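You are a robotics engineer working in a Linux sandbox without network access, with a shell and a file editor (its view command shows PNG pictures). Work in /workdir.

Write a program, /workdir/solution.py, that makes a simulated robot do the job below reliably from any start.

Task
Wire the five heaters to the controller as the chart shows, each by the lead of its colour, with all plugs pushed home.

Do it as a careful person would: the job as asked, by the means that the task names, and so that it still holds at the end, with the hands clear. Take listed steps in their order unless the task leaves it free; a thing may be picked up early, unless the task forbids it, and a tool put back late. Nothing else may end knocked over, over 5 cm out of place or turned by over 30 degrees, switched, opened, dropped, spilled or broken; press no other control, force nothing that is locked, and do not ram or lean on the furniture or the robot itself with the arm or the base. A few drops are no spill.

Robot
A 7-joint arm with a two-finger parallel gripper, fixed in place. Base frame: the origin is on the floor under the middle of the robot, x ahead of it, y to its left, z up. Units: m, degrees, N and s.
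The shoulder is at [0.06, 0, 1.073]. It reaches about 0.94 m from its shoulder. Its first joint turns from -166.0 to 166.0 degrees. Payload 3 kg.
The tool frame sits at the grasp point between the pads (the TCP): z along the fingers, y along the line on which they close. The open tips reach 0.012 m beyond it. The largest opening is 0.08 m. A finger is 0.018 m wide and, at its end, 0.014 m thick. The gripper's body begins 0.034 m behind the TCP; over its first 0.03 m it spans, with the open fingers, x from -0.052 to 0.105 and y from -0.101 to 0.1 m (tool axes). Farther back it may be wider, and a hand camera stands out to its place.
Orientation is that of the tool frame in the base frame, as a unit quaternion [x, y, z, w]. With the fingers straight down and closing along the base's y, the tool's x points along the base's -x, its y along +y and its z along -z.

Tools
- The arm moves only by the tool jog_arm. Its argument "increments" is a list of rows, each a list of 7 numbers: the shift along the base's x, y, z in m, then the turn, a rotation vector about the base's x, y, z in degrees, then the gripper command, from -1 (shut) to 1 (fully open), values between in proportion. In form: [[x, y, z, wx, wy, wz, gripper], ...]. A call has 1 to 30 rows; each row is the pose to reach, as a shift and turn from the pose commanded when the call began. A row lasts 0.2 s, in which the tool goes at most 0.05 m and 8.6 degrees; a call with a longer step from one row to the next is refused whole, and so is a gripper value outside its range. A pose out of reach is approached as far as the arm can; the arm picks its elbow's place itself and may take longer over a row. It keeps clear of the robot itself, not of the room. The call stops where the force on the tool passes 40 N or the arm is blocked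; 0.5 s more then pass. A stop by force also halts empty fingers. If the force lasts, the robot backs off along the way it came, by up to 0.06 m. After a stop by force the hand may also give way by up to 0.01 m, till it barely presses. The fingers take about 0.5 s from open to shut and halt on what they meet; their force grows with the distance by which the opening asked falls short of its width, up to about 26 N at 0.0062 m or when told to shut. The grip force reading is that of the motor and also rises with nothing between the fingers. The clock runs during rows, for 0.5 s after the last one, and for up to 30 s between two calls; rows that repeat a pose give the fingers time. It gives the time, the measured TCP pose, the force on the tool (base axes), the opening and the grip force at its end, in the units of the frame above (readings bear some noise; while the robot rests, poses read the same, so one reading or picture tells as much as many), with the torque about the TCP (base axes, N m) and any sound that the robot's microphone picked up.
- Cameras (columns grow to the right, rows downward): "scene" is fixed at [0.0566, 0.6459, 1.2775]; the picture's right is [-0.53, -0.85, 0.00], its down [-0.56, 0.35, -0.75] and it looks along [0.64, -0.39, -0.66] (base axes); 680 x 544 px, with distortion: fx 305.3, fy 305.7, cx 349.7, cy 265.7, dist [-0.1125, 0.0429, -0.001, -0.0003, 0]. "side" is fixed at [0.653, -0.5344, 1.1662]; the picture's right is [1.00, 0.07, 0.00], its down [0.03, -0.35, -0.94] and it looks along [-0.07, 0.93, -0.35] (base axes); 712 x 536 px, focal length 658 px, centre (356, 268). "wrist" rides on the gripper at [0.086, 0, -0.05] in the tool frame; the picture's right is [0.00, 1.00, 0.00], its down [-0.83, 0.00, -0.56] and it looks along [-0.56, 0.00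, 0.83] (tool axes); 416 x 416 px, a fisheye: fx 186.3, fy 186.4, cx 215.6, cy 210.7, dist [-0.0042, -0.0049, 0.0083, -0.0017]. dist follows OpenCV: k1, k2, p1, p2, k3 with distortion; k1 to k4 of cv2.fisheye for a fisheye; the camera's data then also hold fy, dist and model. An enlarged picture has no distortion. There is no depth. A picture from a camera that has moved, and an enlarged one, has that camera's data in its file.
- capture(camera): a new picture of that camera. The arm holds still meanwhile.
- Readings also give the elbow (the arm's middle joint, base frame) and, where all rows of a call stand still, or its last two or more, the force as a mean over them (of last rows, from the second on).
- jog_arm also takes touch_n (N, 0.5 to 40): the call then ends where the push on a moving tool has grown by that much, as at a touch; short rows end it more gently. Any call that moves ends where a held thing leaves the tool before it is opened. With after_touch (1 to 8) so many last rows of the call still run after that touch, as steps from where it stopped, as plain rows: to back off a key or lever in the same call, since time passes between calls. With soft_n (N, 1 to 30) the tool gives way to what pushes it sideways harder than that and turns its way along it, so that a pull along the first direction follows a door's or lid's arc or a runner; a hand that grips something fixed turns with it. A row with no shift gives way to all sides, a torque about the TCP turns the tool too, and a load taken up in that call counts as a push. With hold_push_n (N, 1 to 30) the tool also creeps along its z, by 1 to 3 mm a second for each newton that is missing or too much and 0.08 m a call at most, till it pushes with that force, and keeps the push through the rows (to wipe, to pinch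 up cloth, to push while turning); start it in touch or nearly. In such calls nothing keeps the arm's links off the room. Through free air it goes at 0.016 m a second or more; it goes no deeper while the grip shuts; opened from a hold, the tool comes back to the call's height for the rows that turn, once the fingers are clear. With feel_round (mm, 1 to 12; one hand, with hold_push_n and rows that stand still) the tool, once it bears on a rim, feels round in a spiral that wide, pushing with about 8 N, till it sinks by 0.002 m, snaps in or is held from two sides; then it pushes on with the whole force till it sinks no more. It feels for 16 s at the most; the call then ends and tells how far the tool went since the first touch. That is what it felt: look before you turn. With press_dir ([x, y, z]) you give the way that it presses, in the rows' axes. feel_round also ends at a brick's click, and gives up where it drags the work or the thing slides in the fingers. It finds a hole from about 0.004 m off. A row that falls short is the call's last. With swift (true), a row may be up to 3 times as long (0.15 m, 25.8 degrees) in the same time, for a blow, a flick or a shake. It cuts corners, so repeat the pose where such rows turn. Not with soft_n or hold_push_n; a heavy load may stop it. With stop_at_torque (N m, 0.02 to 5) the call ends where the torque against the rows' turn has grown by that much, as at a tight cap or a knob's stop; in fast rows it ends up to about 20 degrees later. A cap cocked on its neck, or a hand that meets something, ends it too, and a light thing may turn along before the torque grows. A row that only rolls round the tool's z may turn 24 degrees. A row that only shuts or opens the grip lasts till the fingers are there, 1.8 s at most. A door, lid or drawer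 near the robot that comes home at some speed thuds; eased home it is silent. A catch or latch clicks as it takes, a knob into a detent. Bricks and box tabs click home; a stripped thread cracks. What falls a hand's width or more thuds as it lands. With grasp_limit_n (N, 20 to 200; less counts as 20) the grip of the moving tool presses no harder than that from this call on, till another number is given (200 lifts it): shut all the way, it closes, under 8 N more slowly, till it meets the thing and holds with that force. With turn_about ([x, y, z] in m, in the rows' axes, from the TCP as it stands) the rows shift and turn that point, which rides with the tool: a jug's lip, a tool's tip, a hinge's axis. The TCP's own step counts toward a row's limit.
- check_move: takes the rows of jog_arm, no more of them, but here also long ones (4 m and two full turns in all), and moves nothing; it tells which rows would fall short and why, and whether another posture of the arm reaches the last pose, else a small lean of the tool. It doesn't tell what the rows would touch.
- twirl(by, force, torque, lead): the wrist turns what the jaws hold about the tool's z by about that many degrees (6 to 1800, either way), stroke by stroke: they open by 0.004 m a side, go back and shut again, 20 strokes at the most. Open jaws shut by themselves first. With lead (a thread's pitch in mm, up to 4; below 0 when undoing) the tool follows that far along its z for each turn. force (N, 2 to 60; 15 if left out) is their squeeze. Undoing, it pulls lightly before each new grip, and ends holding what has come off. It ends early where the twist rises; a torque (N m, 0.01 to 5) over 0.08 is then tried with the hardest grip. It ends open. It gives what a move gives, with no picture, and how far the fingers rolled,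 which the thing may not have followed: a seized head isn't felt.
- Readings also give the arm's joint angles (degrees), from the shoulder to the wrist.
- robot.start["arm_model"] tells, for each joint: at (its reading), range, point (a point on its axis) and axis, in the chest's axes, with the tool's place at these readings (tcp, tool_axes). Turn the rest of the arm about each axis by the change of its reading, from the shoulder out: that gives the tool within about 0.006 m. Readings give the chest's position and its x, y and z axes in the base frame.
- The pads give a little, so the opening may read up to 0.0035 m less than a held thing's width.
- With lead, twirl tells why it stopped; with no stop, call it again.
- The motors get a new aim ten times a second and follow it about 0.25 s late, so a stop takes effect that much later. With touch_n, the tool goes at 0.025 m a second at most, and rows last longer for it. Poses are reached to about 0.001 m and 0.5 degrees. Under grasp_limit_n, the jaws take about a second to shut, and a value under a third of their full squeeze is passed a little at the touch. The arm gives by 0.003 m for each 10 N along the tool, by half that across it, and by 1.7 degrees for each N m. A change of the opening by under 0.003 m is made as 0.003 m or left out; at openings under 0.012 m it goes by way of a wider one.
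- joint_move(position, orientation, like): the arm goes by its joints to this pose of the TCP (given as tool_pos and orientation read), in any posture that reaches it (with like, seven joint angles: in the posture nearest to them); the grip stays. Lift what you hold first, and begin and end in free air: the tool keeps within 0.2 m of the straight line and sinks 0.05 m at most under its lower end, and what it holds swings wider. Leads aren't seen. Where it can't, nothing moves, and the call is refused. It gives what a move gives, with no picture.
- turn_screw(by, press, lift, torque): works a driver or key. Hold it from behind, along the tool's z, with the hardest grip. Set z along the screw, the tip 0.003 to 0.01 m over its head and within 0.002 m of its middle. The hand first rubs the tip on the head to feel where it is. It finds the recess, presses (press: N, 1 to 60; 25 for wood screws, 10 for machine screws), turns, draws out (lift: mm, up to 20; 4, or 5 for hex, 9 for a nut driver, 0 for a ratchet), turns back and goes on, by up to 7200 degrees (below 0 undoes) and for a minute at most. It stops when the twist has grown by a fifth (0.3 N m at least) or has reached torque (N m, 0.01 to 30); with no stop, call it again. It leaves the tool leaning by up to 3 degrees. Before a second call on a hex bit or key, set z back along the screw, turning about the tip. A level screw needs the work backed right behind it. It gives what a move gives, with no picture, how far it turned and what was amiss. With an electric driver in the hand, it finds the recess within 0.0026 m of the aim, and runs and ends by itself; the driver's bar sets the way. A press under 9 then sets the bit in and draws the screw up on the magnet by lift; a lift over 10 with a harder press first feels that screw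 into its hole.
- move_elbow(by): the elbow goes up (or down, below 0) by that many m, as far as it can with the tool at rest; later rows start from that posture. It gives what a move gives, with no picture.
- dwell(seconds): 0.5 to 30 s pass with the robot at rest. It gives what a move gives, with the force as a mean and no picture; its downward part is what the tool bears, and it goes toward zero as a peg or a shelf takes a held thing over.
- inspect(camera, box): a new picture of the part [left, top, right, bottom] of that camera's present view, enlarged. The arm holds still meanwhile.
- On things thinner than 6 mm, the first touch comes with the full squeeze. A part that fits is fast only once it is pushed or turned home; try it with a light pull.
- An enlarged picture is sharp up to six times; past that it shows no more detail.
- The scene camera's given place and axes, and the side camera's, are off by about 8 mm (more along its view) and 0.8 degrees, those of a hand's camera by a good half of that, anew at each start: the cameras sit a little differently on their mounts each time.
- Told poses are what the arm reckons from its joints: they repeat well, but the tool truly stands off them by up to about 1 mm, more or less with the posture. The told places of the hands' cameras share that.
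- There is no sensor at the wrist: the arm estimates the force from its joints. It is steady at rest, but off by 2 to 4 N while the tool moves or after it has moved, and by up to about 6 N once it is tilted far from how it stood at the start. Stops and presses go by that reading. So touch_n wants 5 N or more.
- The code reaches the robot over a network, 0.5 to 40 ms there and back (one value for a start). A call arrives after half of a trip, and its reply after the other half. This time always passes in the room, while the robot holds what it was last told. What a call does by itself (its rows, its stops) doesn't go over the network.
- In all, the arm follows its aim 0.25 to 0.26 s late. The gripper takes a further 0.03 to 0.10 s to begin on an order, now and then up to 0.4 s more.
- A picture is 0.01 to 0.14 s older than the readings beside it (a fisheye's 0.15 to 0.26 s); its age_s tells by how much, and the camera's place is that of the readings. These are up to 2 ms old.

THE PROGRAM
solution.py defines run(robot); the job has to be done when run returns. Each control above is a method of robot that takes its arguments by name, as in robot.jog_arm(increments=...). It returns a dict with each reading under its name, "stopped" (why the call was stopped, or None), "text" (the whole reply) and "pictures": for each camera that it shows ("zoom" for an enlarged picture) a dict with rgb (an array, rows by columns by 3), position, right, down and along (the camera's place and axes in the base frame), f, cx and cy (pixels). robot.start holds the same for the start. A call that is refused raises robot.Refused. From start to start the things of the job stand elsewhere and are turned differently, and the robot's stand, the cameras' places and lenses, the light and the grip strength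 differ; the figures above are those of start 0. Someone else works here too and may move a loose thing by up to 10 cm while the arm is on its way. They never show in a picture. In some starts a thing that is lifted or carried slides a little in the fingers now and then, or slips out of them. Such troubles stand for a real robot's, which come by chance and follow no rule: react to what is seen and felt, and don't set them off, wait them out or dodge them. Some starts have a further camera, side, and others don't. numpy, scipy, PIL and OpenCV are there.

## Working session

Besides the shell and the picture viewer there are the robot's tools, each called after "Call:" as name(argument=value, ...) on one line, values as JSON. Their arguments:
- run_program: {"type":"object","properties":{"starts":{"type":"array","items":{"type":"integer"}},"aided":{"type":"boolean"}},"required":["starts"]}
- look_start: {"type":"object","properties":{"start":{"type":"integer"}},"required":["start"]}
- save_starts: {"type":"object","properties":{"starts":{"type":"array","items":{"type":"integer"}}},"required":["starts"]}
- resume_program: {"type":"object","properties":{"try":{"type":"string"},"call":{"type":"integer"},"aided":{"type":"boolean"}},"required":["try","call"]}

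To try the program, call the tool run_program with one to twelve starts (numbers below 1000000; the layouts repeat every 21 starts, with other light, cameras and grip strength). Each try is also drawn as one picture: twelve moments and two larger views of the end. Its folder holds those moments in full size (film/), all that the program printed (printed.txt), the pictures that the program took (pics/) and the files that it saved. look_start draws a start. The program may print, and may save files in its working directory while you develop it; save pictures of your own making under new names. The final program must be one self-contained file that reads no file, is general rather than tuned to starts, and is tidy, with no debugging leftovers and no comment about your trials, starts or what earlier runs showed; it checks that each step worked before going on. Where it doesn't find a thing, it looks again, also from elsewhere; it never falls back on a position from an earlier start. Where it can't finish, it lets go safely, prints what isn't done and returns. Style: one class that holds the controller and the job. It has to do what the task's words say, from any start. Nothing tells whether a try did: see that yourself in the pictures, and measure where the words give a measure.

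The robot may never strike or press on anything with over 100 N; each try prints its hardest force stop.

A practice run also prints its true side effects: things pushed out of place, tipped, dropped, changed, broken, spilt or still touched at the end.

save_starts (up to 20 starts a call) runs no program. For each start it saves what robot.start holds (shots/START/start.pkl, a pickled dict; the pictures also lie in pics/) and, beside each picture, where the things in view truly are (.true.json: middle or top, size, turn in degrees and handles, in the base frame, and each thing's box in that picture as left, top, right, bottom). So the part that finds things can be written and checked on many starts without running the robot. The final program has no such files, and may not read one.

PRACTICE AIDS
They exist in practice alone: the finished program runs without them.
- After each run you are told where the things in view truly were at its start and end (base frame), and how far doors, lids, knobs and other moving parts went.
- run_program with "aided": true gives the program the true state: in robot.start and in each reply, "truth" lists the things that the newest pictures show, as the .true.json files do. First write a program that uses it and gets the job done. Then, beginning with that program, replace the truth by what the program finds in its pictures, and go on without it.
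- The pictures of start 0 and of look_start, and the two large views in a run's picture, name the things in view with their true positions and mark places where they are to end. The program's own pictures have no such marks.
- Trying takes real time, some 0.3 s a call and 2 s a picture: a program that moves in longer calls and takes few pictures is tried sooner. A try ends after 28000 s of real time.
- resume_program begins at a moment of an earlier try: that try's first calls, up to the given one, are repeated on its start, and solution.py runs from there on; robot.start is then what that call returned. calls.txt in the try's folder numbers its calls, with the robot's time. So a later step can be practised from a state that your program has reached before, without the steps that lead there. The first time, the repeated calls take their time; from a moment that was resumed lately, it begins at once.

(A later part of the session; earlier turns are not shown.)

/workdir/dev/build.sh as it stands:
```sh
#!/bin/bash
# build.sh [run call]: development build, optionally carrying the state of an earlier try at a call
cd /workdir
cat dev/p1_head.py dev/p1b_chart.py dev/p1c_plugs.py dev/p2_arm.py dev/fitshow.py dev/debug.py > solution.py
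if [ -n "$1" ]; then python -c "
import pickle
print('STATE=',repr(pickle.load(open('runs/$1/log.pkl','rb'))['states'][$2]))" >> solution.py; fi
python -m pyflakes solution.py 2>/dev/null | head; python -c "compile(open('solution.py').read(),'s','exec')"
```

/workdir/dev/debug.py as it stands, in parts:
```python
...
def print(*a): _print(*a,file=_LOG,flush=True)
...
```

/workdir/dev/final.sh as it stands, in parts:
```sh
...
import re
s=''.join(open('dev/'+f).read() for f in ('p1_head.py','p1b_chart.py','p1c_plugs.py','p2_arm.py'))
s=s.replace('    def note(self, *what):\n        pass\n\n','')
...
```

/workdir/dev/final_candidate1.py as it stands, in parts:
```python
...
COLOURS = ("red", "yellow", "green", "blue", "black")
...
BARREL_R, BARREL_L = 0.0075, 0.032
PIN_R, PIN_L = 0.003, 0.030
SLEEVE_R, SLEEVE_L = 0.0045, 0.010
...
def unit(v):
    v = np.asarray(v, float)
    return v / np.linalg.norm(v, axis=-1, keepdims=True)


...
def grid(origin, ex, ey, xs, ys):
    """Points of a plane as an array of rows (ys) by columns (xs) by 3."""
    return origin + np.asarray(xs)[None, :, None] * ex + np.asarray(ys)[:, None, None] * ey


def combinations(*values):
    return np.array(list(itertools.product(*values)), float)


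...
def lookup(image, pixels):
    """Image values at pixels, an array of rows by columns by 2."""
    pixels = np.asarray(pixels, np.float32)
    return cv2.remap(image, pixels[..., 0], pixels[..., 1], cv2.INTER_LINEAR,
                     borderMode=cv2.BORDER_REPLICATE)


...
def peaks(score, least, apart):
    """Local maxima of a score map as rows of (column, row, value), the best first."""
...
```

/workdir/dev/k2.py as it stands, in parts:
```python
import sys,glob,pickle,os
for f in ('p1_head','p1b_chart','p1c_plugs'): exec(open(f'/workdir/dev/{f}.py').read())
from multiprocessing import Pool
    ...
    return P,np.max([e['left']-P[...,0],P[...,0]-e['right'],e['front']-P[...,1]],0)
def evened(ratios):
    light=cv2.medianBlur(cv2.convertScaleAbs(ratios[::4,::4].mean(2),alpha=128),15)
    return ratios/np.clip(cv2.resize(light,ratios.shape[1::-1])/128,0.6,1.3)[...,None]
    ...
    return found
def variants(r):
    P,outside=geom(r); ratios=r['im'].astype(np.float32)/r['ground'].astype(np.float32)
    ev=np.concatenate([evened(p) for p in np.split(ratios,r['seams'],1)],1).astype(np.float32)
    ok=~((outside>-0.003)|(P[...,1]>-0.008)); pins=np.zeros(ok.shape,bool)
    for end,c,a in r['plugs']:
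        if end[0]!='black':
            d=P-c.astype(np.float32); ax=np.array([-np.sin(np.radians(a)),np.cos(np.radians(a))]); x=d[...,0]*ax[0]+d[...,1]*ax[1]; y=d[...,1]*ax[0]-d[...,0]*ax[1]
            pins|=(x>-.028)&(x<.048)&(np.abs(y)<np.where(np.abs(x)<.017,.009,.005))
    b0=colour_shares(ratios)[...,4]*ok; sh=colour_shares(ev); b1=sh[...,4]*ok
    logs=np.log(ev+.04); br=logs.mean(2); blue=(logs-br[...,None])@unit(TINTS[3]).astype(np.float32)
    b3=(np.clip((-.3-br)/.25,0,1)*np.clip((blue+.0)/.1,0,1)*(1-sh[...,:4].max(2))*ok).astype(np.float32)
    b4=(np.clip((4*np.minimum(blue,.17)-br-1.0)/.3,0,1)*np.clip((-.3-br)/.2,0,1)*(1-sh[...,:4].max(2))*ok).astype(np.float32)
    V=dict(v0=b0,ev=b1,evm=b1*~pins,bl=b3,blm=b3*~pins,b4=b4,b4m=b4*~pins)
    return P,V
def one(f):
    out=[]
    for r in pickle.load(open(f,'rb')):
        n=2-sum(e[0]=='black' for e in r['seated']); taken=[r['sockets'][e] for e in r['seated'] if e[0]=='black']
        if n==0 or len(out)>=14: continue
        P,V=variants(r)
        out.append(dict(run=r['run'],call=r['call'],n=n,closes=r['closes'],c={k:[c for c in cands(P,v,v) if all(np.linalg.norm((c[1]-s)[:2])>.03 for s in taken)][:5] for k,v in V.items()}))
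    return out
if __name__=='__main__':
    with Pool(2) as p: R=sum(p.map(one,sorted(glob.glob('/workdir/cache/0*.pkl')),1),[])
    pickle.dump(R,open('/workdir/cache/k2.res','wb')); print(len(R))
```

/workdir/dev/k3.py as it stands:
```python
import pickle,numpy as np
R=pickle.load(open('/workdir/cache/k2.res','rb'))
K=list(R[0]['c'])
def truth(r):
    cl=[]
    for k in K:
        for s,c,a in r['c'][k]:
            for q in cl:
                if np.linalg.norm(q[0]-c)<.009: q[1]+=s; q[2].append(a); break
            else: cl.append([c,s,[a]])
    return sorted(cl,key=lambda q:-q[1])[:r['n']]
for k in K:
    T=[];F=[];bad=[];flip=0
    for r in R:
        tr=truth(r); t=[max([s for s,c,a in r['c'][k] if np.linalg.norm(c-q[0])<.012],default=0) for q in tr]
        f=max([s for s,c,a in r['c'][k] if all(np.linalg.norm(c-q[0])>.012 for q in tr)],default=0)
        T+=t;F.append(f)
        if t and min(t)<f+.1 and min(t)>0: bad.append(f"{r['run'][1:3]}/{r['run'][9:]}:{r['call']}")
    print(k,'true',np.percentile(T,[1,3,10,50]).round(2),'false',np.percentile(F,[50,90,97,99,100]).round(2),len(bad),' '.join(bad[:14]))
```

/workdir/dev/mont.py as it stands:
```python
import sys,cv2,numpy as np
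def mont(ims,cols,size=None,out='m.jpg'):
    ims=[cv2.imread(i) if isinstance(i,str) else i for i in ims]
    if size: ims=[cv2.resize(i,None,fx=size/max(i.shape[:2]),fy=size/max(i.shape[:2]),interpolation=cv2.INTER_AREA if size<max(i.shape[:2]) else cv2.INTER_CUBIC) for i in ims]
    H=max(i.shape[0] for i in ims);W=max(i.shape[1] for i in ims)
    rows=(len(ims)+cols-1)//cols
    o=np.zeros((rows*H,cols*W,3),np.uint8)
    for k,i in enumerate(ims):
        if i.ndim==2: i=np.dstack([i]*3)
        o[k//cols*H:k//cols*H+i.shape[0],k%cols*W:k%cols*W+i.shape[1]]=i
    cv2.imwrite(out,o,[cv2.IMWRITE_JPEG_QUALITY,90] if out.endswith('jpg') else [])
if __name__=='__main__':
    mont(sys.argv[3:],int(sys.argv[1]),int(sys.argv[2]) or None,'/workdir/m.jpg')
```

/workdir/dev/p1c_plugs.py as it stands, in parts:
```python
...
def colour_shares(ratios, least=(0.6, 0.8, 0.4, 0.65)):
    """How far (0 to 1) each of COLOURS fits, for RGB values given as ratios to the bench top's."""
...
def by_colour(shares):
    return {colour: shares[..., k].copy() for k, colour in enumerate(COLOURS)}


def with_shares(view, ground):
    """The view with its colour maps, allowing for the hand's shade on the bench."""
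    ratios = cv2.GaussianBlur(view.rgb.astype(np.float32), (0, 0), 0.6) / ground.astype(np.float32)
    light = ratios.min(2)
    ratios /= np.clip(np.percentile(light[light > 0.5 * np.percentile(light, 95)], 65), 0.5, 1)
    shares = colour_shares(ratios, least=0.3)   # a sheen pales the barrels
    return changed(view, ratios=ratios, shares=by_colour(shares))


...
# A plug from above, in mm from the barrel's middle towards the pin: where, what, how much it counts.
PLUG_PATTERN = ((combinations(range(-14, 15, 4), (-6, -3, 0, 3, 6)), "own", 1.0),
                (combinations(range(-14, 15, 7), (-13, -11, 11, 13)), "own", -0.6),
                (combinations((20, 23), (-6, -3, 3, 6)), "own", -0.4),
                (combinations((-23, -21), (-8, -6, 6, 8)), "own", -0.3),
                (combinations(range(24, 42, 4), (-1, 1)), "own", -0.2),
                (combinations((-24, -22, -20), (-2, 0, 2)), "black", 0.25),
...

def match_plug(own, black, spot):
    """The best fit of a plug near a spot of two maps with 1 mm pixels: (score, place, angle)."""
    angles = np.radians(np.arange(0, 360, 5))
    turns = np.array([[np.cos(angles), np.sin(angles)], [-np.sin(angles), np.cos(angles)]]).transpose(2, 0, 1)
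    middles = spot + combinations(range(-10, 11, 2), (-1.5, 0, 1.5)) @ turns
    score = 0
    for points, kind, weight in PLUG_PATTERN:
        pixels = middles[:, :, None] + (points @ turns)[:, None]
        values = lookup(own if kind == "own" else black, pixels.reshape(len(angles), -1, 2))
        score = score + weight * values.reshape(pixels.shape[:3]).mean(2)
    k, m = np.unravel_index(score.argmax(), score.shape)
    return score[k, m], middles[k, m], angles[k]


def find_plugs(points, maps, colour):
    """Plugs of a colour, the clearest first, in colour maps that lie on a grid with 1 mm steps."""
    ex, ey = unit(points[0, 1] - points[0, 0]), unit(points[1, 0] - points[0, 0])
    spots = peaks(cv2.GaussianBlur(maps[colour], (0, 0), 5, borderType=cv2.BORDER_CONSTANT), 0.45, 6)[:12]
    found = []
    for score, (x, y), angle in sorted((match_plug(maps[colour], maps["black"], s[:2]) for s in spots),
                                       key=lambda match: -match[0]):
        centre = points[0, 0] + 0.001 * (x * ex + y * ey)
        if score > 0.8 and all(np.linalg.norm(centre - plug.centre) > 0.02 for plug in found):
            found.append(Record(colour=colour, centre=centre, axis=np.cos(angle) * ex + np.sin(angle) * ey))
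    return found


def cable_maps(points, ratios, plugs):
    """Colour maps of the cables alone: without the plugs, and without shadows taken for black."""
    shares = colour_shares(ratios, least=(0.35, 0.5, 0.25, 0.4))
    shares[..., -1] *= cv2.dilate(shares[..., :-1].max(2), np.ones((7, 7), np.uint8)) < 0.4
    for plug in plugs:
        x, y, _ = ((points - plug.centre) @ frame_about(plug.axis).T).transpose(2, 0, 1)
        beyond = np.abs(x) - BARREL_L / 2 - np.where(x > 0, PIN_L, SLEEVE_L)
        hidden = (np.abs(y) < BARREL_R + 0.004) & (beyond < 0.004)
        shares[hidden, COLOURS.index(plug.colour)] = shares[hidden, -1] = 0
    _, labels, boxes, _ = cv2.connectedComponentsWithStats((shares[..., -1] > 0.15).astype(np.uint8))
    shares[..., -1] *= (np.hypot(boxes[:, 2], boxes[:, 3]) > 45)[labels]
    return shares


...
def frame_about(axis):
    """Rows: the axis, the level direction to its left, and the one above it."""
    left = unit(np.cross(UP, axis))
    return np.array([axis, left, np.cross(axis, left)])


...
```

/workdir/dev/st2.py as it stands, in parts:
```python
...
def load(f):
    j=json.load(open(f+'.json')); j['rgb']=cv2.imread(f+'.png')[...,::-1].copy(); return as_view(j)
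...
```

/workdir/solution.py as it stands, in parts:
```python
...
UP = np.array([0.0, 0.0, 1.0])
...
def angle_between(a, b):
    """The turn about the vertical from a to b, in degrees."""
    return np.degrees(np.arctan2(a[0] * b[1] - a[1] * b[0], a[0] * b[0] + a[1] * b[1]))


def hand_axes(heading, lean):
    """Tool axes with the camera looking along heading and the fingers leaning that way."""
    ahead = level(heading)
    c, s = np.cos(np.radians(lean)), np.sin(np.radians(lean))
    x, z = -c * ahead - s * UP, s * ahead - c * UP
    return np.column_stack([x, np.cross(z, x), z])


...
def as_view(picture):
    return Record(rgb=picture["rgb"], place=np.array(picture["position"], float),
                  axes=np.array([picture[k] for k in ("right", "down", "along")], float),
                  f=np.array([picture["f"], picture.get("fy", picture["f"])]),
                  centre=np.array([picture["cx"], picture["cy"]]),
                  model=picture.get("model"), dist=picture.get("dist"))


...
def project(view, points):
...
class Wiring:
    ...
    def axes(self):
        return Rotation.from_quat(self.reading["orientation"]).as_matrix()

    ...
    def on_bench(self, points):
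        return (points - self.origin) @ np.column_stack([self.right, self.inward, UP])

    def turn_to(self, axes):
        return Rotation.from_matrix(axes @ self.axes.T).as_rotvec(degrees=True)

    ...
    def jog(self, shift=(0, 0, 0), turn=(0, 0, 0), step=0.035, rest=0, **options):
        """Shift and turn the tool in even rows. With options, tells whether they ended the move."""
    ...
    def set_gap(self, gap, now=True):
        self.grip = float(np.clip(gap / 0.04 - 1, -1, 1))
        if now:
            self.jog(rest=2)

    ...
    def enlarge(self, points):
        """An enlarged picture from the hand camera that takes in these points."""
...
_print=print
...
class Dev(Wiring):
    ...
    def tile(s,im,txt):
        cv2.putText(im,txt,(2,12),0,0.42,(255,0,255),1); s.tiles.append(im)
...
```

View /workdir/m.jpg

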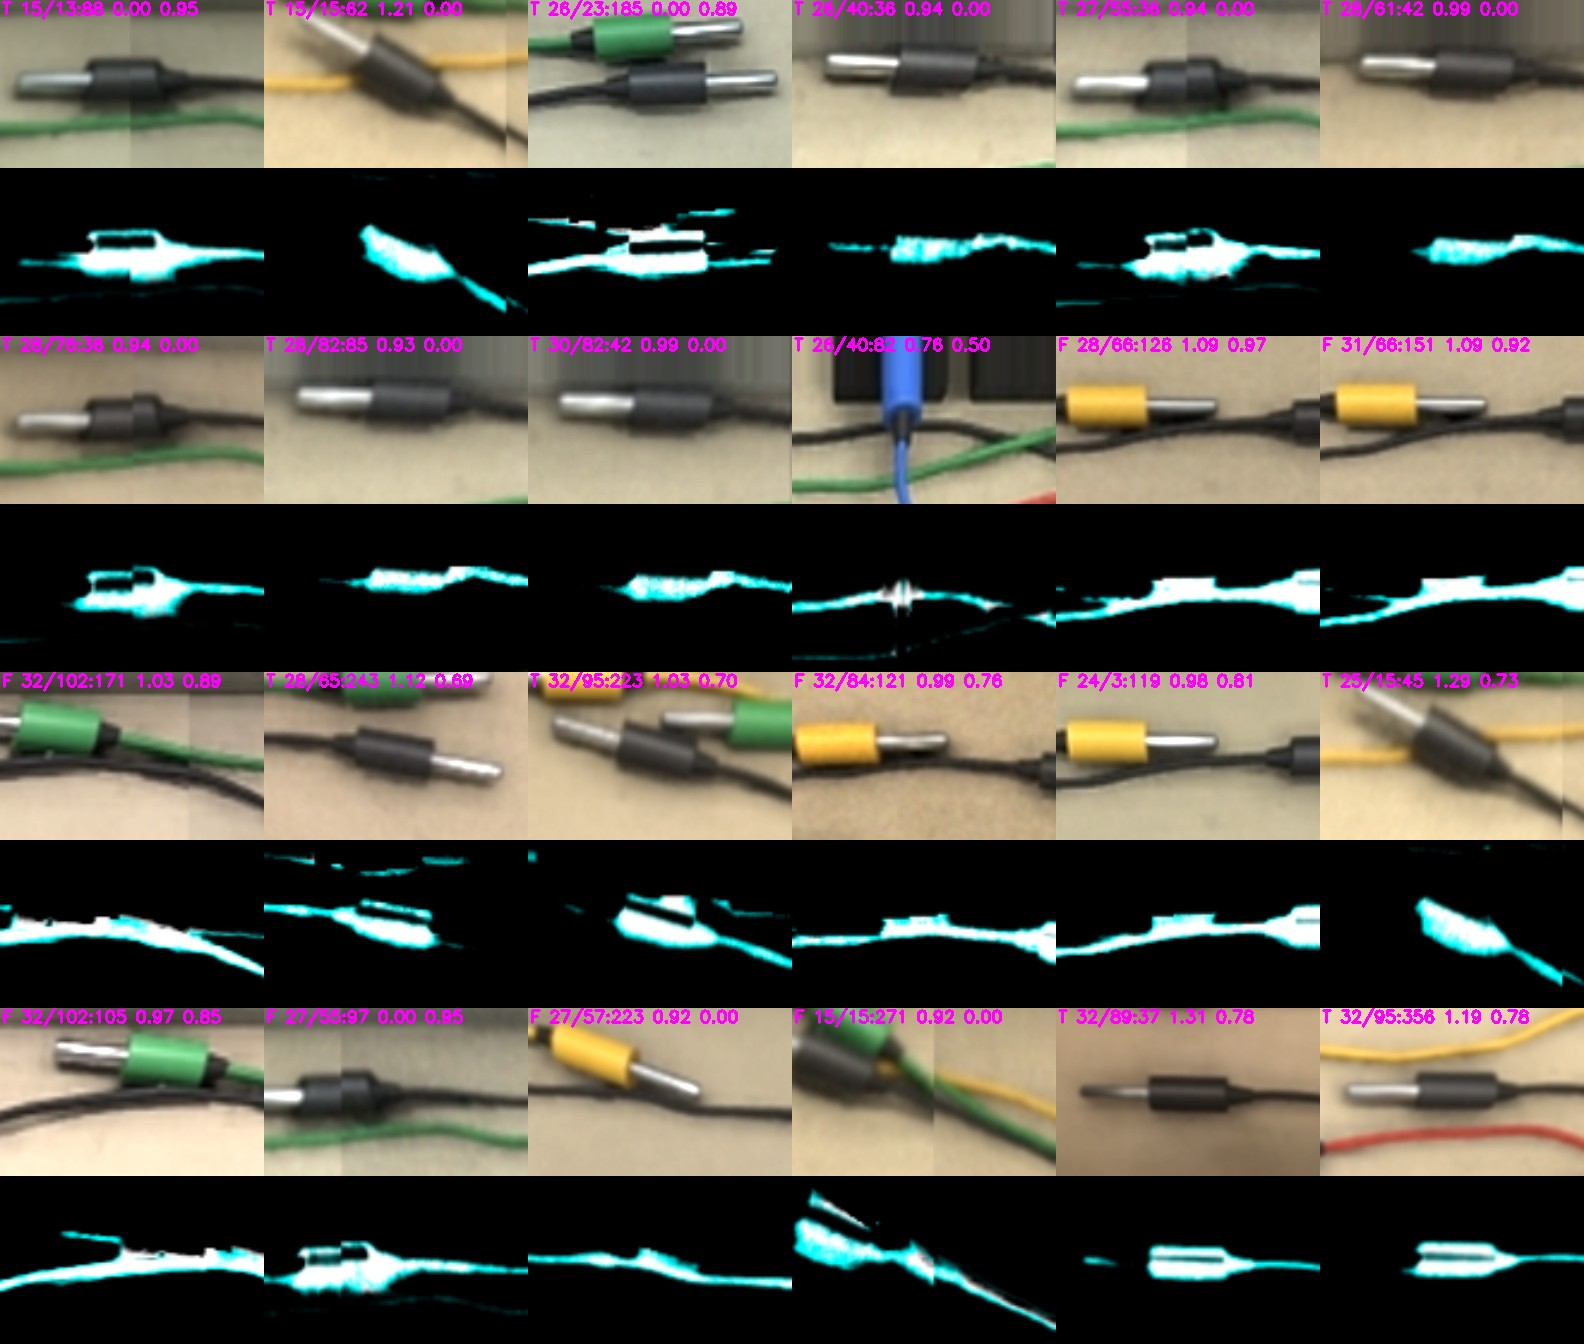

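```bash
cd /workdir/dev; python - <<'E'
s=open('k2.py').read()
a=s.index('def evened'); b=s.index('def variants')
s=s[:a]+'''def disc(n): return cv2.getStructuringElement(cv2.MORPH_ELLIPSE,(n,n))
def evened(ratios):
    light=cv2.morphologyEx(cv2.convertScaleAbs(ratios[::4,::4].mean(2),alpha=128),cv2.MORPH_CLOSE,np.ones((9,9)))
    light=cv2.medianBlur(light,15)
    return ratios/np.clip(cv2.resize(light,ratios.shape[1::-1])/128,0.6,1.3)[...,None]
def match2(own,thick,spot):
    angles = np.radians(np.arange(0, 360, 5))
    turns = np.array([[np.cos(angles), np.sin(angles)], [-np.sin(angles), np.cos(angles)]]).transpose(2, 0, 1)
    middles = spot + combinations(range(-10, 11, 2), (-1.5, 0, 1.5)) @ turns
    score = 0
    for k,(points, kind, weight) in enumerate(PLUG_PATTERN):
        pixels = middles[:, :, None] + (points @ turns)[:, None]
        values = lookup(thick if k==0 else own, pixels.reshape(len(angles), -1, 2))
        score = score + weight * values.reshape(pixels.shape[:3]).mean(2)
    k, m = np.unravel_index(score.argmax(), score.shape)
    return score[k, m], middles[k, m], angles[k]
def cands(P,own,thick):
    spots=peaks(cv2.GaussianBlur(thick,(0,0),5,borderType=cv2.BORDER_CONSTANT),0.4,6)[:12]; found=[]
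    for score,(x,y),a in sorted((match2(own,thick,s[:2]) for s in spots),key=lambda m:-m[0]):
        c=P[0,0]+.001*np.array([x,y,0])
        if all(np.linalg.norm(c-f[1])>.02 for f in found): found.append((score,c,(np.degrees(a)-90+180)%360-180))
    return found
'''+s[b:]
a=s.index('    b3=('); b=s.index('    return P,V')
s=s[:a]+'''    nohue=(1-sh[...,:4].max(2))*ok*~pins
    dull=(np.clip((-.2-br)/.2,0,1)*nohue).astype(np.float32); dull2=(np.clip((2.5*np.clip(blue,0,.15)-.4-br)/.2,0,1)*nohue).astype(np.float32)
    b=b1*~pins; op=lambda m,n:cv2.morphologyEx(m,cv2.MORPH_OPEN,disc(n))
    fill=np.maximum(b,np.minimum(cv2.morphologyEx(b,cv2.MORPH_CLOSE,disc(9)),dull))
    V=dict(v0=(b0,b0),evm=(b,b),f=(b,fill),fo9=(b,op(fill,9)),fo11=(b,op(fill,11)),do11=(b,op(dull,11)),d2o11=(b,op(dull2,11)))
'''+s[b:]
s=s.replace("cands(P,v,v)","cands(P,*v)").replace("len(out)>=14","len(out)>=12")
open('k2.py','w').write(s)
E
time OMP_NUM_THREADS=1 OPENBLAS_NUM_THREADS=1 timeout 570 python k2.py; python k3.py
```

```text
606
v0 true [0.99 1.03 1.16 1.36] false [0.67 0.93 1.06 1.11 1.16] 18 15/13:62 15/13:88 25/13:45 26/40:66 27/55:36 27/55:68 27/55:97 28/66:175 28/67:98 31/66:151 32/102:36 32/102:70 32/102:105 32/102:117
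evm true [0.96 1.02 1.18 1.37] false [0.37 0.82 1.   1.08 1.1 ] 8 26/23:185 32/102:105 32/102:117 32/102:129 32/102:141 32/102:171 32/102:187 32/102:207
f true [1.03 1.06 1.23 1.38] false [0.62 0.88 1.06 1.16 1.22] 7 26/40:98 31/66:202 32/102:105 32/102:117 32/102:141 32/102:171 32/102:187
fo9 true [0.99 1.02 1.21 1.37] false [0.   0.51 0.95 1.04 1.16] 5 32/102:105 32/102:117 32/102:141 32/102:171 32/102:187
fo11 true [0.9  1.   1.19 1.36] false [0.   0.   0.7  0.87 1.1 ] 1 32/102:187
do11 true [0.97 1.05 1.24 1.4 ] false [0.42 0.87 1.07 1.14 1.27] 11 15/13:132 15/15:178 28/66:37 28/66:69 31/66:74 31/66:151 32/102:117 32/102:141 32/102:171 32/102:187 32/102:207
d2o11 true [1.04 1.13 1.23 1.39] false [0.   0.67 0.98 1.07 1.22] 5 28/66:37 28/66:69 31/66:74 32/102:141 32/102:187
real	3m23.279s
user	5m58.766s
sys	0m10.169s
```

```bash
cd /workdir/dev; sed -i -e "s/'b4m'/'fo11'/g" -e "s/'evm'/'fo9'/g" -e "s/cut(V\['fo9'\]),cut(V\['fo9'\]),cut(V\['fo11'\])/cut(V['fo11'][0]),cut(V['fo9'][1]),cut(V['fo11'][1])/" -e 's/==24/==18/' k4.py; python k4.py
```

```text
(no output)
```

View /workdir/m.jpg

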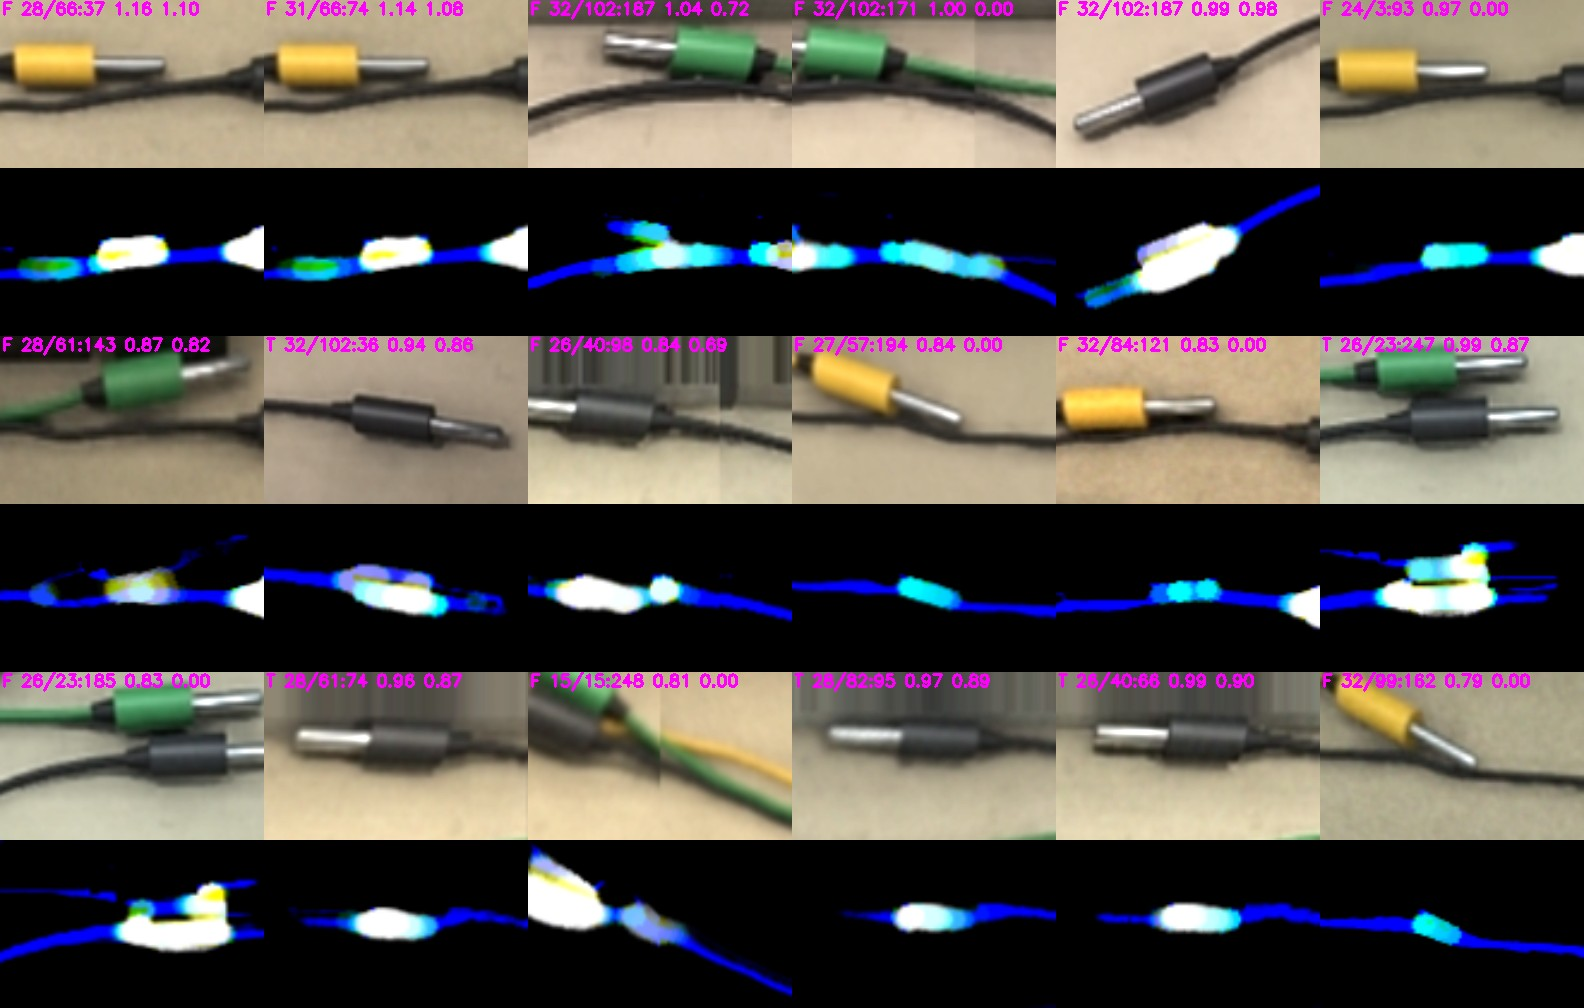

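```bash
cd /workdir; cat > dev/exp_8.py <<'E'

def shots(s,tag):
    s.reading=s.robot.dwell(seconds=0.5); s.settled=True
    ims=[s.enlarge(s.tcp+0.06*np.concatenate([np.eye(3),-np.eye(3)])).rgb[::-1,::-1]]
    for cam in ('side','scene'):
        v=as_view(s.robot.r.capture(camera=cam)['pictures'][cam]) if cam not in s.__dict__.setdefault('cams',{}) else s.cams[cam]; s.cams[cam]=v
        px=project(v,s.tcp); h=0.07*v.f[0]/np.linalg.norm(s.tcp-v.place); h=max(h,26)
        ims.append(s.robot.inspect(camera=cam,box=[int(px[0]-h),int(px[1]-h),int(px[0]+h),int(px[1]+h)])['pictures']['zoom']['rgb'])
    for im in ims: s.tile(cv2.convertScaleAbs(cv2.resize(im[...,::-1].copy(),(440,440),interpolation=cv2.INTER_AREA),alpha=1.4),tag)
def wire(s):
    shots(s,'released')
    s.jog(0.052*UP,step=0.01,touch_n=9); shots(s,'up')
    s.jog(0.15*UP,step=0.01,touch_n=6); shots(s,'taut')
    cv2.imwrite('x.jpg',np.vstack([np.hstack(s.tiles[k:k+3]) for k in range(0,len(s.tiles),3)])); s.tiles=[]
Dev.wire=wire; Dev.free_hand=lambda s,*a:None
E
dev/build.sh 032_start98 473; cat dev/exp_8.py >> solution.py
```

```text
(no output)
```

Call:
resume_program(try="032_start98", call=492)

```text
start 98: the program ran to its end; ended at 787 s after 18 calls; force stops 0; side effects: black lead is still touched; picture: runs/033_start98/film.png
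truly, at the start (base frame, m): red lead middle [0.509, 0.176, 0.733]; red plug middle [0.304, 0.386, 0.737], turned -136.0 degrees; red plug middle [0.717, -0.032, 0.737], turned 45.0 degrees; yellow lead middle [0.623, 0.281, 0.733]; yellow plug middle [0.402, 0.474, 0.737], turned -135.0 degrees; yellow plug middle [0.846, 0.089, 0.737], turned -140.0 degrees; blue lead middle [0.565, 0.07, 0.733]; blue plug middle [0.348, 0.268, 0.737], turned 49.0 degrees; blue plug middle [0.782, -0.129, 0.737], turned 50.0 degrees; green lead middle [0.721, 0.157, 0.733]; green plug middle [0.52, 0.372, 0.742], turned 58.0 degrees; green plug middle [0.926, -0.053, 0.737], turned -137.0 degrees; black lead middle [0.677, 0.112, 0.733]; black plug middle [0.462, 0.313, 0.737], turned -133.0 degrees; black plug middle [0.894, -0.087, 0.737], turned 48.0 degrees
truly, at the end (base frame, m): red lead middle [0.569, 0.214, 0.748]; red plug middle [0.513, 0.436, 0.766], turned -42.0 degrees; red plug middle [0.777, 0.172, 0.76], turned 136.0 degrees; yellow lead middle [0.614, 0.187, 0.742]; yellow plug middle [0.549, 0.4, 0.766], turned -44.0 degrees; yellow plug middle [0.818, 0.131, 0.76], turned -46.0 degrees; blue lead middle [0.543, 0.194, 0.752]; blue plug middle [0.584, 0.364, 0.766], turned 115.0 degrees; blue plug middle [0.736, 0.213, 0.76], turned 138.0 degrees; green lead middle [0.646, 0.134, 0.753]; green plug middle [0.619, 0.329, 0.766], turned -44.0 degrees; green plug middle [0.801, -0.032, 0.738], turned -154.0 degrees; black lead middle [0.695, 0.085, 0.785]; black plug middle [0.655, 0.294, 0.766], turned 133.0 degrees; black plug middle [0.859, 0.09, 0.76], turned -37.0 degrees; blue sample cup middle [0.96, -0.278, 0.758], turned -45.0 degrees
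real 22 cpu 2 seated 9 []
```

View /workdir/runs/033_start98/x.jpg

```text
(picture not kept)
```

```bash
cd /workdir; python - <<'E'
s=open('dev/exp_8.py').read()
s=s[:s.index('def wire')]
open('dev/exp_8.py','w').write(s)
E
cat > dev/exp_9.py <<'E'
def wire(s):
    for k in range(3):
        up=s.on_bench(s.tcp)[2]
        if not s.jog((0.235-up)*UP,step=0.01,touch_n=9): break
        pull=np.array(s.reading['contact_force']); _print('pull',s.on_bench(s.origin+pull).round(1),(pull@s.axes).round(1),s.on_bench(s.tcp))
        s.set_gap(0.08,now=False)
        s.jog(-0.05*UP,step=0.01)
        heading=angle_between(s.inward,-s.axes[:,0])
        target=-100*np.sign(heading) if abs(heading)>30 else 140
        s.jog(s.tcp*0,s.turn_to(hand_axes(s.inward*1 if 0 else -s.axes[:,0],0)),touch_n=9)
        s.jog(turn=(target-heading)*UP,touch_n=9)
        _print('turned',round(heading),round(angle_between(s.inward,-s.axes[:,0])),s.reading['contact_force'])
    _print('end',k,s.on_bench(s.tcp))
    shots(s,'end')
    cv2.imwrite('x.jpg',np.vstack([np.hstack(s.tiles[k:k+3]) for k in range(0,len(s.tiles),3)])); s.tiles=[]
Dev.wire=wire; Dev.free_hand=lambda s,*a:None
E
dev/build.sh 032_start98 473; cat dev/exp_8.py dev/exp_9.py >> solution.py
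```

```text
(no output)
```

Call:
resume_program(try="032_start98", call=492)

```text
start 98: the program ran to its end; ended at 798 s after 13 calls; force stops 0; side effects: none; picture: runs/034_start98/film.png
truly, at the start (base frame, m): red lead middle [0.509, 0.176, 0.733]; red plug middle [0.304, 0.386, 0.737], turned -136.0 degrees; red plug middle [0.717, -0.032, 0.737], turned 45.0 degrees; yellow lead middle [0.623, 0.281, 0.733]; yellow plug middle [0.402, 0.474, 0.737], turned -135.0 degrees; yellow plug middle [0.846, 0.089, 0.737], turned -140.0 degrees; blue lead middle [0.565, 0.07, 0.733]; blue plug middle [0.348, 0.268, 0.737], turned 49.0 degrees; blue plug middle [0.782, -0.129, 0.737], turned 50.0 degrees; green lead middle [0.721, 0.157, 0.733]; green plug middle [0.52, 0.372, 0.742], turned 58.0 degrees; green plug middle [0.926, -0.053, 0.737], turned -137.0 degrees; black lead middle [0.677, 0.112, 0.733]; black plug middle [0.462, 0.313, 0.737], turned -133.0 degrees; black plug middle [0.894, -0.087, 0.737], turned 48.0 degrees
truly, at the end (base frame, m): red lead middle [0.558, 0.22, 0.742]; red plug middle [0.513, 0.436, 0.766], turned -42.0 degrees; red plug middle [0.777, 0.172, 0.76], turned 136.0 degrees; yellow lead middle [0.616, 0.19, 0.74]; yellow plug middle [0.549, 0.4, 0.766], turned -44.0 degrees; yellow plug middle [0.818, 0.131, 0.76], turned -46.0 degrees; blue lead middle [0.542, 0.192, 0.745]; blue plug middle [0.584, 0.364, 0.766], turned 116.0 degrees; blue plug middle [0.736, 0.213, 0.76], turned 138.0 degrees; green lead middle [0.657, 0.139, 0.743]; green plug middle [0.619, 0.329, 0.766], turned -44.0 degrees; green plug middle [0.797, -0.035, 0.738], turned -163.0 degrees; black lead middle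 [0.698, 0.081, 0.752]; black plug middle [0.655, 0.294, 0.766], turned 134.0 degrees; black plug middle [0.859, 0.09, 0.76], turned -41.0 degrees; blue sample cup middle [0.96, -0.278, 0.758], turned -45.0 degrees
pull [-0.7  2.8 -2.5] [-2.7  0.   2.7] [ 0.4159 -0.1344  0.1382]
turned 14 140 [0.2, -1.6, 1.3]
end 1 [ 0.4176 -0.1361  0.2351]
real 27 cpu 1 seated 9 []
```

```bash
cd /workdir; cp dev/p2_arm.py dev/p2_arm_v6.py; cp dev/p1c_plugs.py dev/p1c_v3.py; cat > dev/ed.py <<'E'
def edit(p,pairs):
    p='/workdir/dev/'+p; s=open(p).read()
    for a,b in pairs:
        assert s.count(a)==1,(s.count(a),a)
        s=s.replace(a,b)
    open(p,'w').write(s)
E
cd dev; python - <<'E'
from ed import edit
edit('p1c_plugs.py',[
('''def with_shares(view, ground):''','''def evenly_lit(ratios):
    """A map of the bench with the broad shade and glare taken out."""
    light = cv2.morphologyEx(cv2.convertScaleAbs(ratios[::4, ::4].mean(2), alpha=128), cv2.MORPH_CLOSE, np.ones((9, 9)))
    light = cv2.resize(cv2.medianBlur(light, 15), ratios.shape[1::-1]) / 128
    return (ratios / np.clip(light, 0.6, 1.3)[..., None]).astype(np.float32)


def with_shares(view, ground):'''),
('''PLUG_PATTERN = ((combinations(range(-14, 15, 4), (-6, -3, 0, 3, 6)), "own", 1.0),''','''PLUG_PATTERN = ((combinations(range(-14, 15, 4), (-6, -3, 0, 3, 6)), "barrel", 1.0),'''),
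('''def match_plug(own, black, spot):
    """The best fit of a plug near a spot of two maps with 1 mm pixels: (score, place, angle)."""''','''def match_plug(maps, spot):
    """The best fit of a plug near a spot of the pattern's maps: (score, place, angle)."""'''),
('''lookup(own if kind == "own" else black, pixels''','''lookup(maps[kind], pixels'''),
('''def find_plugs(points, maps, colour):
    """Plugs of a colour, the clearest first, in colour maps that lie on a grid with 1 mm steps."""
    ex, ey = unit(points[0, 1] - points[0, 0]), unit(points[1, 0] - points[0, 0])
    spots = peaks(cv2.GaussianBlur(maps[colour], (0, 0), 5, borderType=cv2.BORDER_CONSTANT), 0.45, 6)[:12]
    found = []
    for score, (x, y), angle in sorted((match_plug(maps[colour], maps["black"], s[:2]) for s in spots),
                                       key=lambda match: -match[0]):
        centre = points[0, 0] + 0.001 * (x * ex + y * ey)
        if score > 0.8 and all''','''def find_plugs(points, colour, **maps):
    """Plugs of a colour, the clearest first, in maps that lie on a grid with 1 mm steps."""
    ex, ey = unit(points[0, 1] - points[0, 0]), unit(points[1, 0] - points[0, 0])
    spots = peaks(cv2.GaussianBlur(maps["barrel"], (0, 0), 5, borderType=cv2.BORDER_CONSTANT), 0.4, 6)[:12]
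    found = []
    for score, (x, y), angle in sorted((match_plug(maps, s[:2]) for s in spots), key=lambda match: -match[0]):
        centre = points[0, 0] + 0.001 * (x * ex + y * ey)
        if score > 0.75 and all'''),
('''def cable_maps(points, ratios, plugs):''','''def footprint(points, plug, margin):
    """Which of the points a plug covers, with a margin."""
    x, y, _ = np.moveaxis((points - plug.centre) @ frame_about(plug.axis).T, -1, 0)
    beyond = np.abs(x) - BARREL_L / 2
    return ((beyond < np.where(x > 0, PIN_L, SLEEVE_L) + margin)
            & (np.abs(y) < np.where(beyond < margin, BARREL_R, SLEEVE_R) + margin))


def find_black_plugs(points, ratios, maps, others):
    """Pins and shadows are as dark as a black barrel but not as wide, once the barrel's sheen is filled in."""
    free = ~np.any([footprint(points, plug, 0.002) for plug in others], 0)
    black = maps["black"] * free
    dull = np.clip((-0.15 - np.log(ratios + 0.04).mean(2)) / 0.2, 0, 1)
    dull *= free * (1 - np.max([maps[colour] for colour in COLOURS[:-1]], 0))
    filled = np.maximum(black, np.minimum(cv2.morphologyEx(black, cv2.MORPH_CLOSE, np.ones((7, 7))), dull))
    wide = cv2.morphologyEx(filled, cv2.MORPH_OPEN, cv2.getStructuringElement(cv2.MORPH_ELLIPSE, (11, 11)))
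    return find_plugs(points, "black", barrel=wide, own=black, black=black)


def cable_maps(points, ratios, plugs):'''),
('''        x, y, _ = ((points - plug.centre) @ frame_about(plug.axis).T).transpose(2, 0, 1)
        beyond = np.abs(x) - BARREL_L / 2 - np.where(x > 0, PIN_L, SLEEVE_L)
        hidden = (np.abs(y) < BARREL_R + 0.004) & (beyond < 0.004)
''','''        hidden = footprint(points, plug, 0.005)
'''),
])
E
cat > k5.py <<'E'
import sys,glob,pickle,os
for f in ('p1_head','p1b_chart','p1c_plugs'): exec(open(f'/workdir/dev/{f}.py').read().replace("Record(colour=colour, centre=centre, axis=np.cos","Record(score=score,colour=colour, centre=centre, axis=np.cos"))
from multiprocessing import Pool
def one(f):
    out=[]
    for r in pickle.load(open(f,'rb')):
        H,W=r['im'].shape[:2]; P=grid(r['corner'],*np.eye(3)[:2],np.arange(W)*.001,np.arange(H)*.001); e=r['edges']
        outside=np.max([e['left']-P[...,0],P[...,0]-e['right'],e['front']-P[...,1]],0)
        ratios=np.concatenate([evenly_lit(p) for p in np.split(r['im']/r['ground'],r['seams'],1)],1)
        sh=colour_shares(ratios); sh[outside>.04]=0; sh[(outside>-.003)|(P[...,1]>-.008),-1]=0; maps=by_colour(sh)
        def keep(c,ps): return [p for p in ps if all(np.linalg.norm((p.centre-r['sockets'][e])[:2])>.03 for e in r['seated'] if e[0]==c)]
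        n={c:2-sum(e[0]==c for e in r['seated']) for c in COLOURS}
        F={c:keep(c,find_plugs(P,c,barrel=maps[c],own=maps[c],black=maps['black'])) for c in COLOURS[:-1]}
        F['black']=keep('black',find_black_plugs(P,ratios,maps,[p for c in F for p in F[c][:n[c]]]))
        out.append(dict(run=r['run'],call=r['call'],n=n,old=r['plugs'],closes=r['closes'],F={c:[(p.score,p.centre,angle_between([0,1],p.axis)) for p in F[c]] for c in F}))
    return out
if __name__=='__main__':
    with Pool(2) as p: R=sum(p.map(one,sorted(glob.glob('/workdir/cache/0*.pkl')),1),[])
    pickle.dump(R,open('/workdir/cache/k5.res','wb')); print(len(R))
E
cat > k6.py <<'E'
import pickle,numpy as np,cv2,sys
from mont import mont
R=pickle.load(open('/workdir/cache/k5.res','rb')); rows=[]
for c in R[0]['n']:
    T=[f[0] for r in R for f in r['F'][c][:r['n'][c]]]; X=[(r['F'][c][r['n'][c]][0]) for r in R if len(r['F'][c])>r['n'][c]]
    print(c,'found',len(T),'of',sum(r['n'][c] for r in R),'old',sum(o[0][0]==c for r in R for o in r['old']),np.percentile(T,[0,1,5,50]).round(2),'extra',len(X),np.round(sorted(X)[-5:],2))
    for r in R:
        new=r['F'][c][:r['n'][c]]; old=[o for o in r['old'] if o[0][0]==c]
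        same=lambda p,a,q,b:np.linalg.norm((p-q)[:2])<.007 and abs((a-b+180)%360-180)<22
        rows+=[('new',r,p,a,s,c) for s,p,a in new if not any(same(p,a,o[1],o[2]) for o in old)]
        rows+=[('old',r,o[1],o[2],0,c) for o in old if not any(np.linalg.norm((p-o[1])[:2])<.02 for s,p,a in new)]
seen=[];ims=[];print(len(rows))
for kind,r,c,a,s,col in rows:
    if any(x[0]==r['run'] and np.linalg.norm(x[1]-c)<.02 for x in seen): continue
    seen.append((r['run'],c)); m=[x for x in pickle.load(open(f"/workdir/cache/{r['run']}.pkl",'rb')) if x['call']==r['call']][0]
    x,y=((c-m['corner'])[:2]*1000)
    t=cv2.convertScaleAbs(cv2.resize(cv2.getRectSubPix(m['im'],(100,80),(x,y))[::-1,:,::-1],None,fx=2,fy=2),alpha=200/m['ground'].max())
    d=np.array([-np.sin(np.radians(a)),-np.cos(np.radians(a))]); cv2.line(t,(100,80),tuple((np.array([100,80])+d*60).astype(int)),(255,0,255),1); cv2.circle(t,(100,80),2,(255,0,255),-1)
    cv2.putText(t,f"{kind} {col[:3]} {r['run'][1:3]}/{r['run'][9:]}:{r['call']} {s:.2f}",(2,12),0,.42,(255,0,255),1); ims.append(t)
print(len(ims)); mont(ims[:48],8,None,'/workdir/m.jpg')
E
time OMP_NUM_THREADS=1 OPENBLAS_NUM_THREADS=1 timeout 570 python k5.py && python k6.py
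```

```text
926
red found 908 of 940 old 903 [0.75 0.93 1.28 1.4 ] extra 4 [0.77 0.78 0.82 0.9 ]
yellow found 1099 of 1099 old 1099 [0.83 1.01 1.14 1.29] extra 6 [0.76 0.77 0.78 0.78 0.78]
green found 1238 of 1239 old 1238 [0.94 1.05 1.23 1.43] extra 38 [0.87 0.87 0.88 0.9  0.96]
blue found 547 of 560 old 547 [1.21 1.25 1.3  1.4 ] extra 10 [0.86 0.86 0.86 0.86 0.87]
black found 931 of 932 old 931 [0.77 0.89 1.03 1.36] extra 28 [0.98 0.98 0.99 1.   1.15]
50
21
real	4m2.402s
user	6m20.476s
sys	0m8.894s
```

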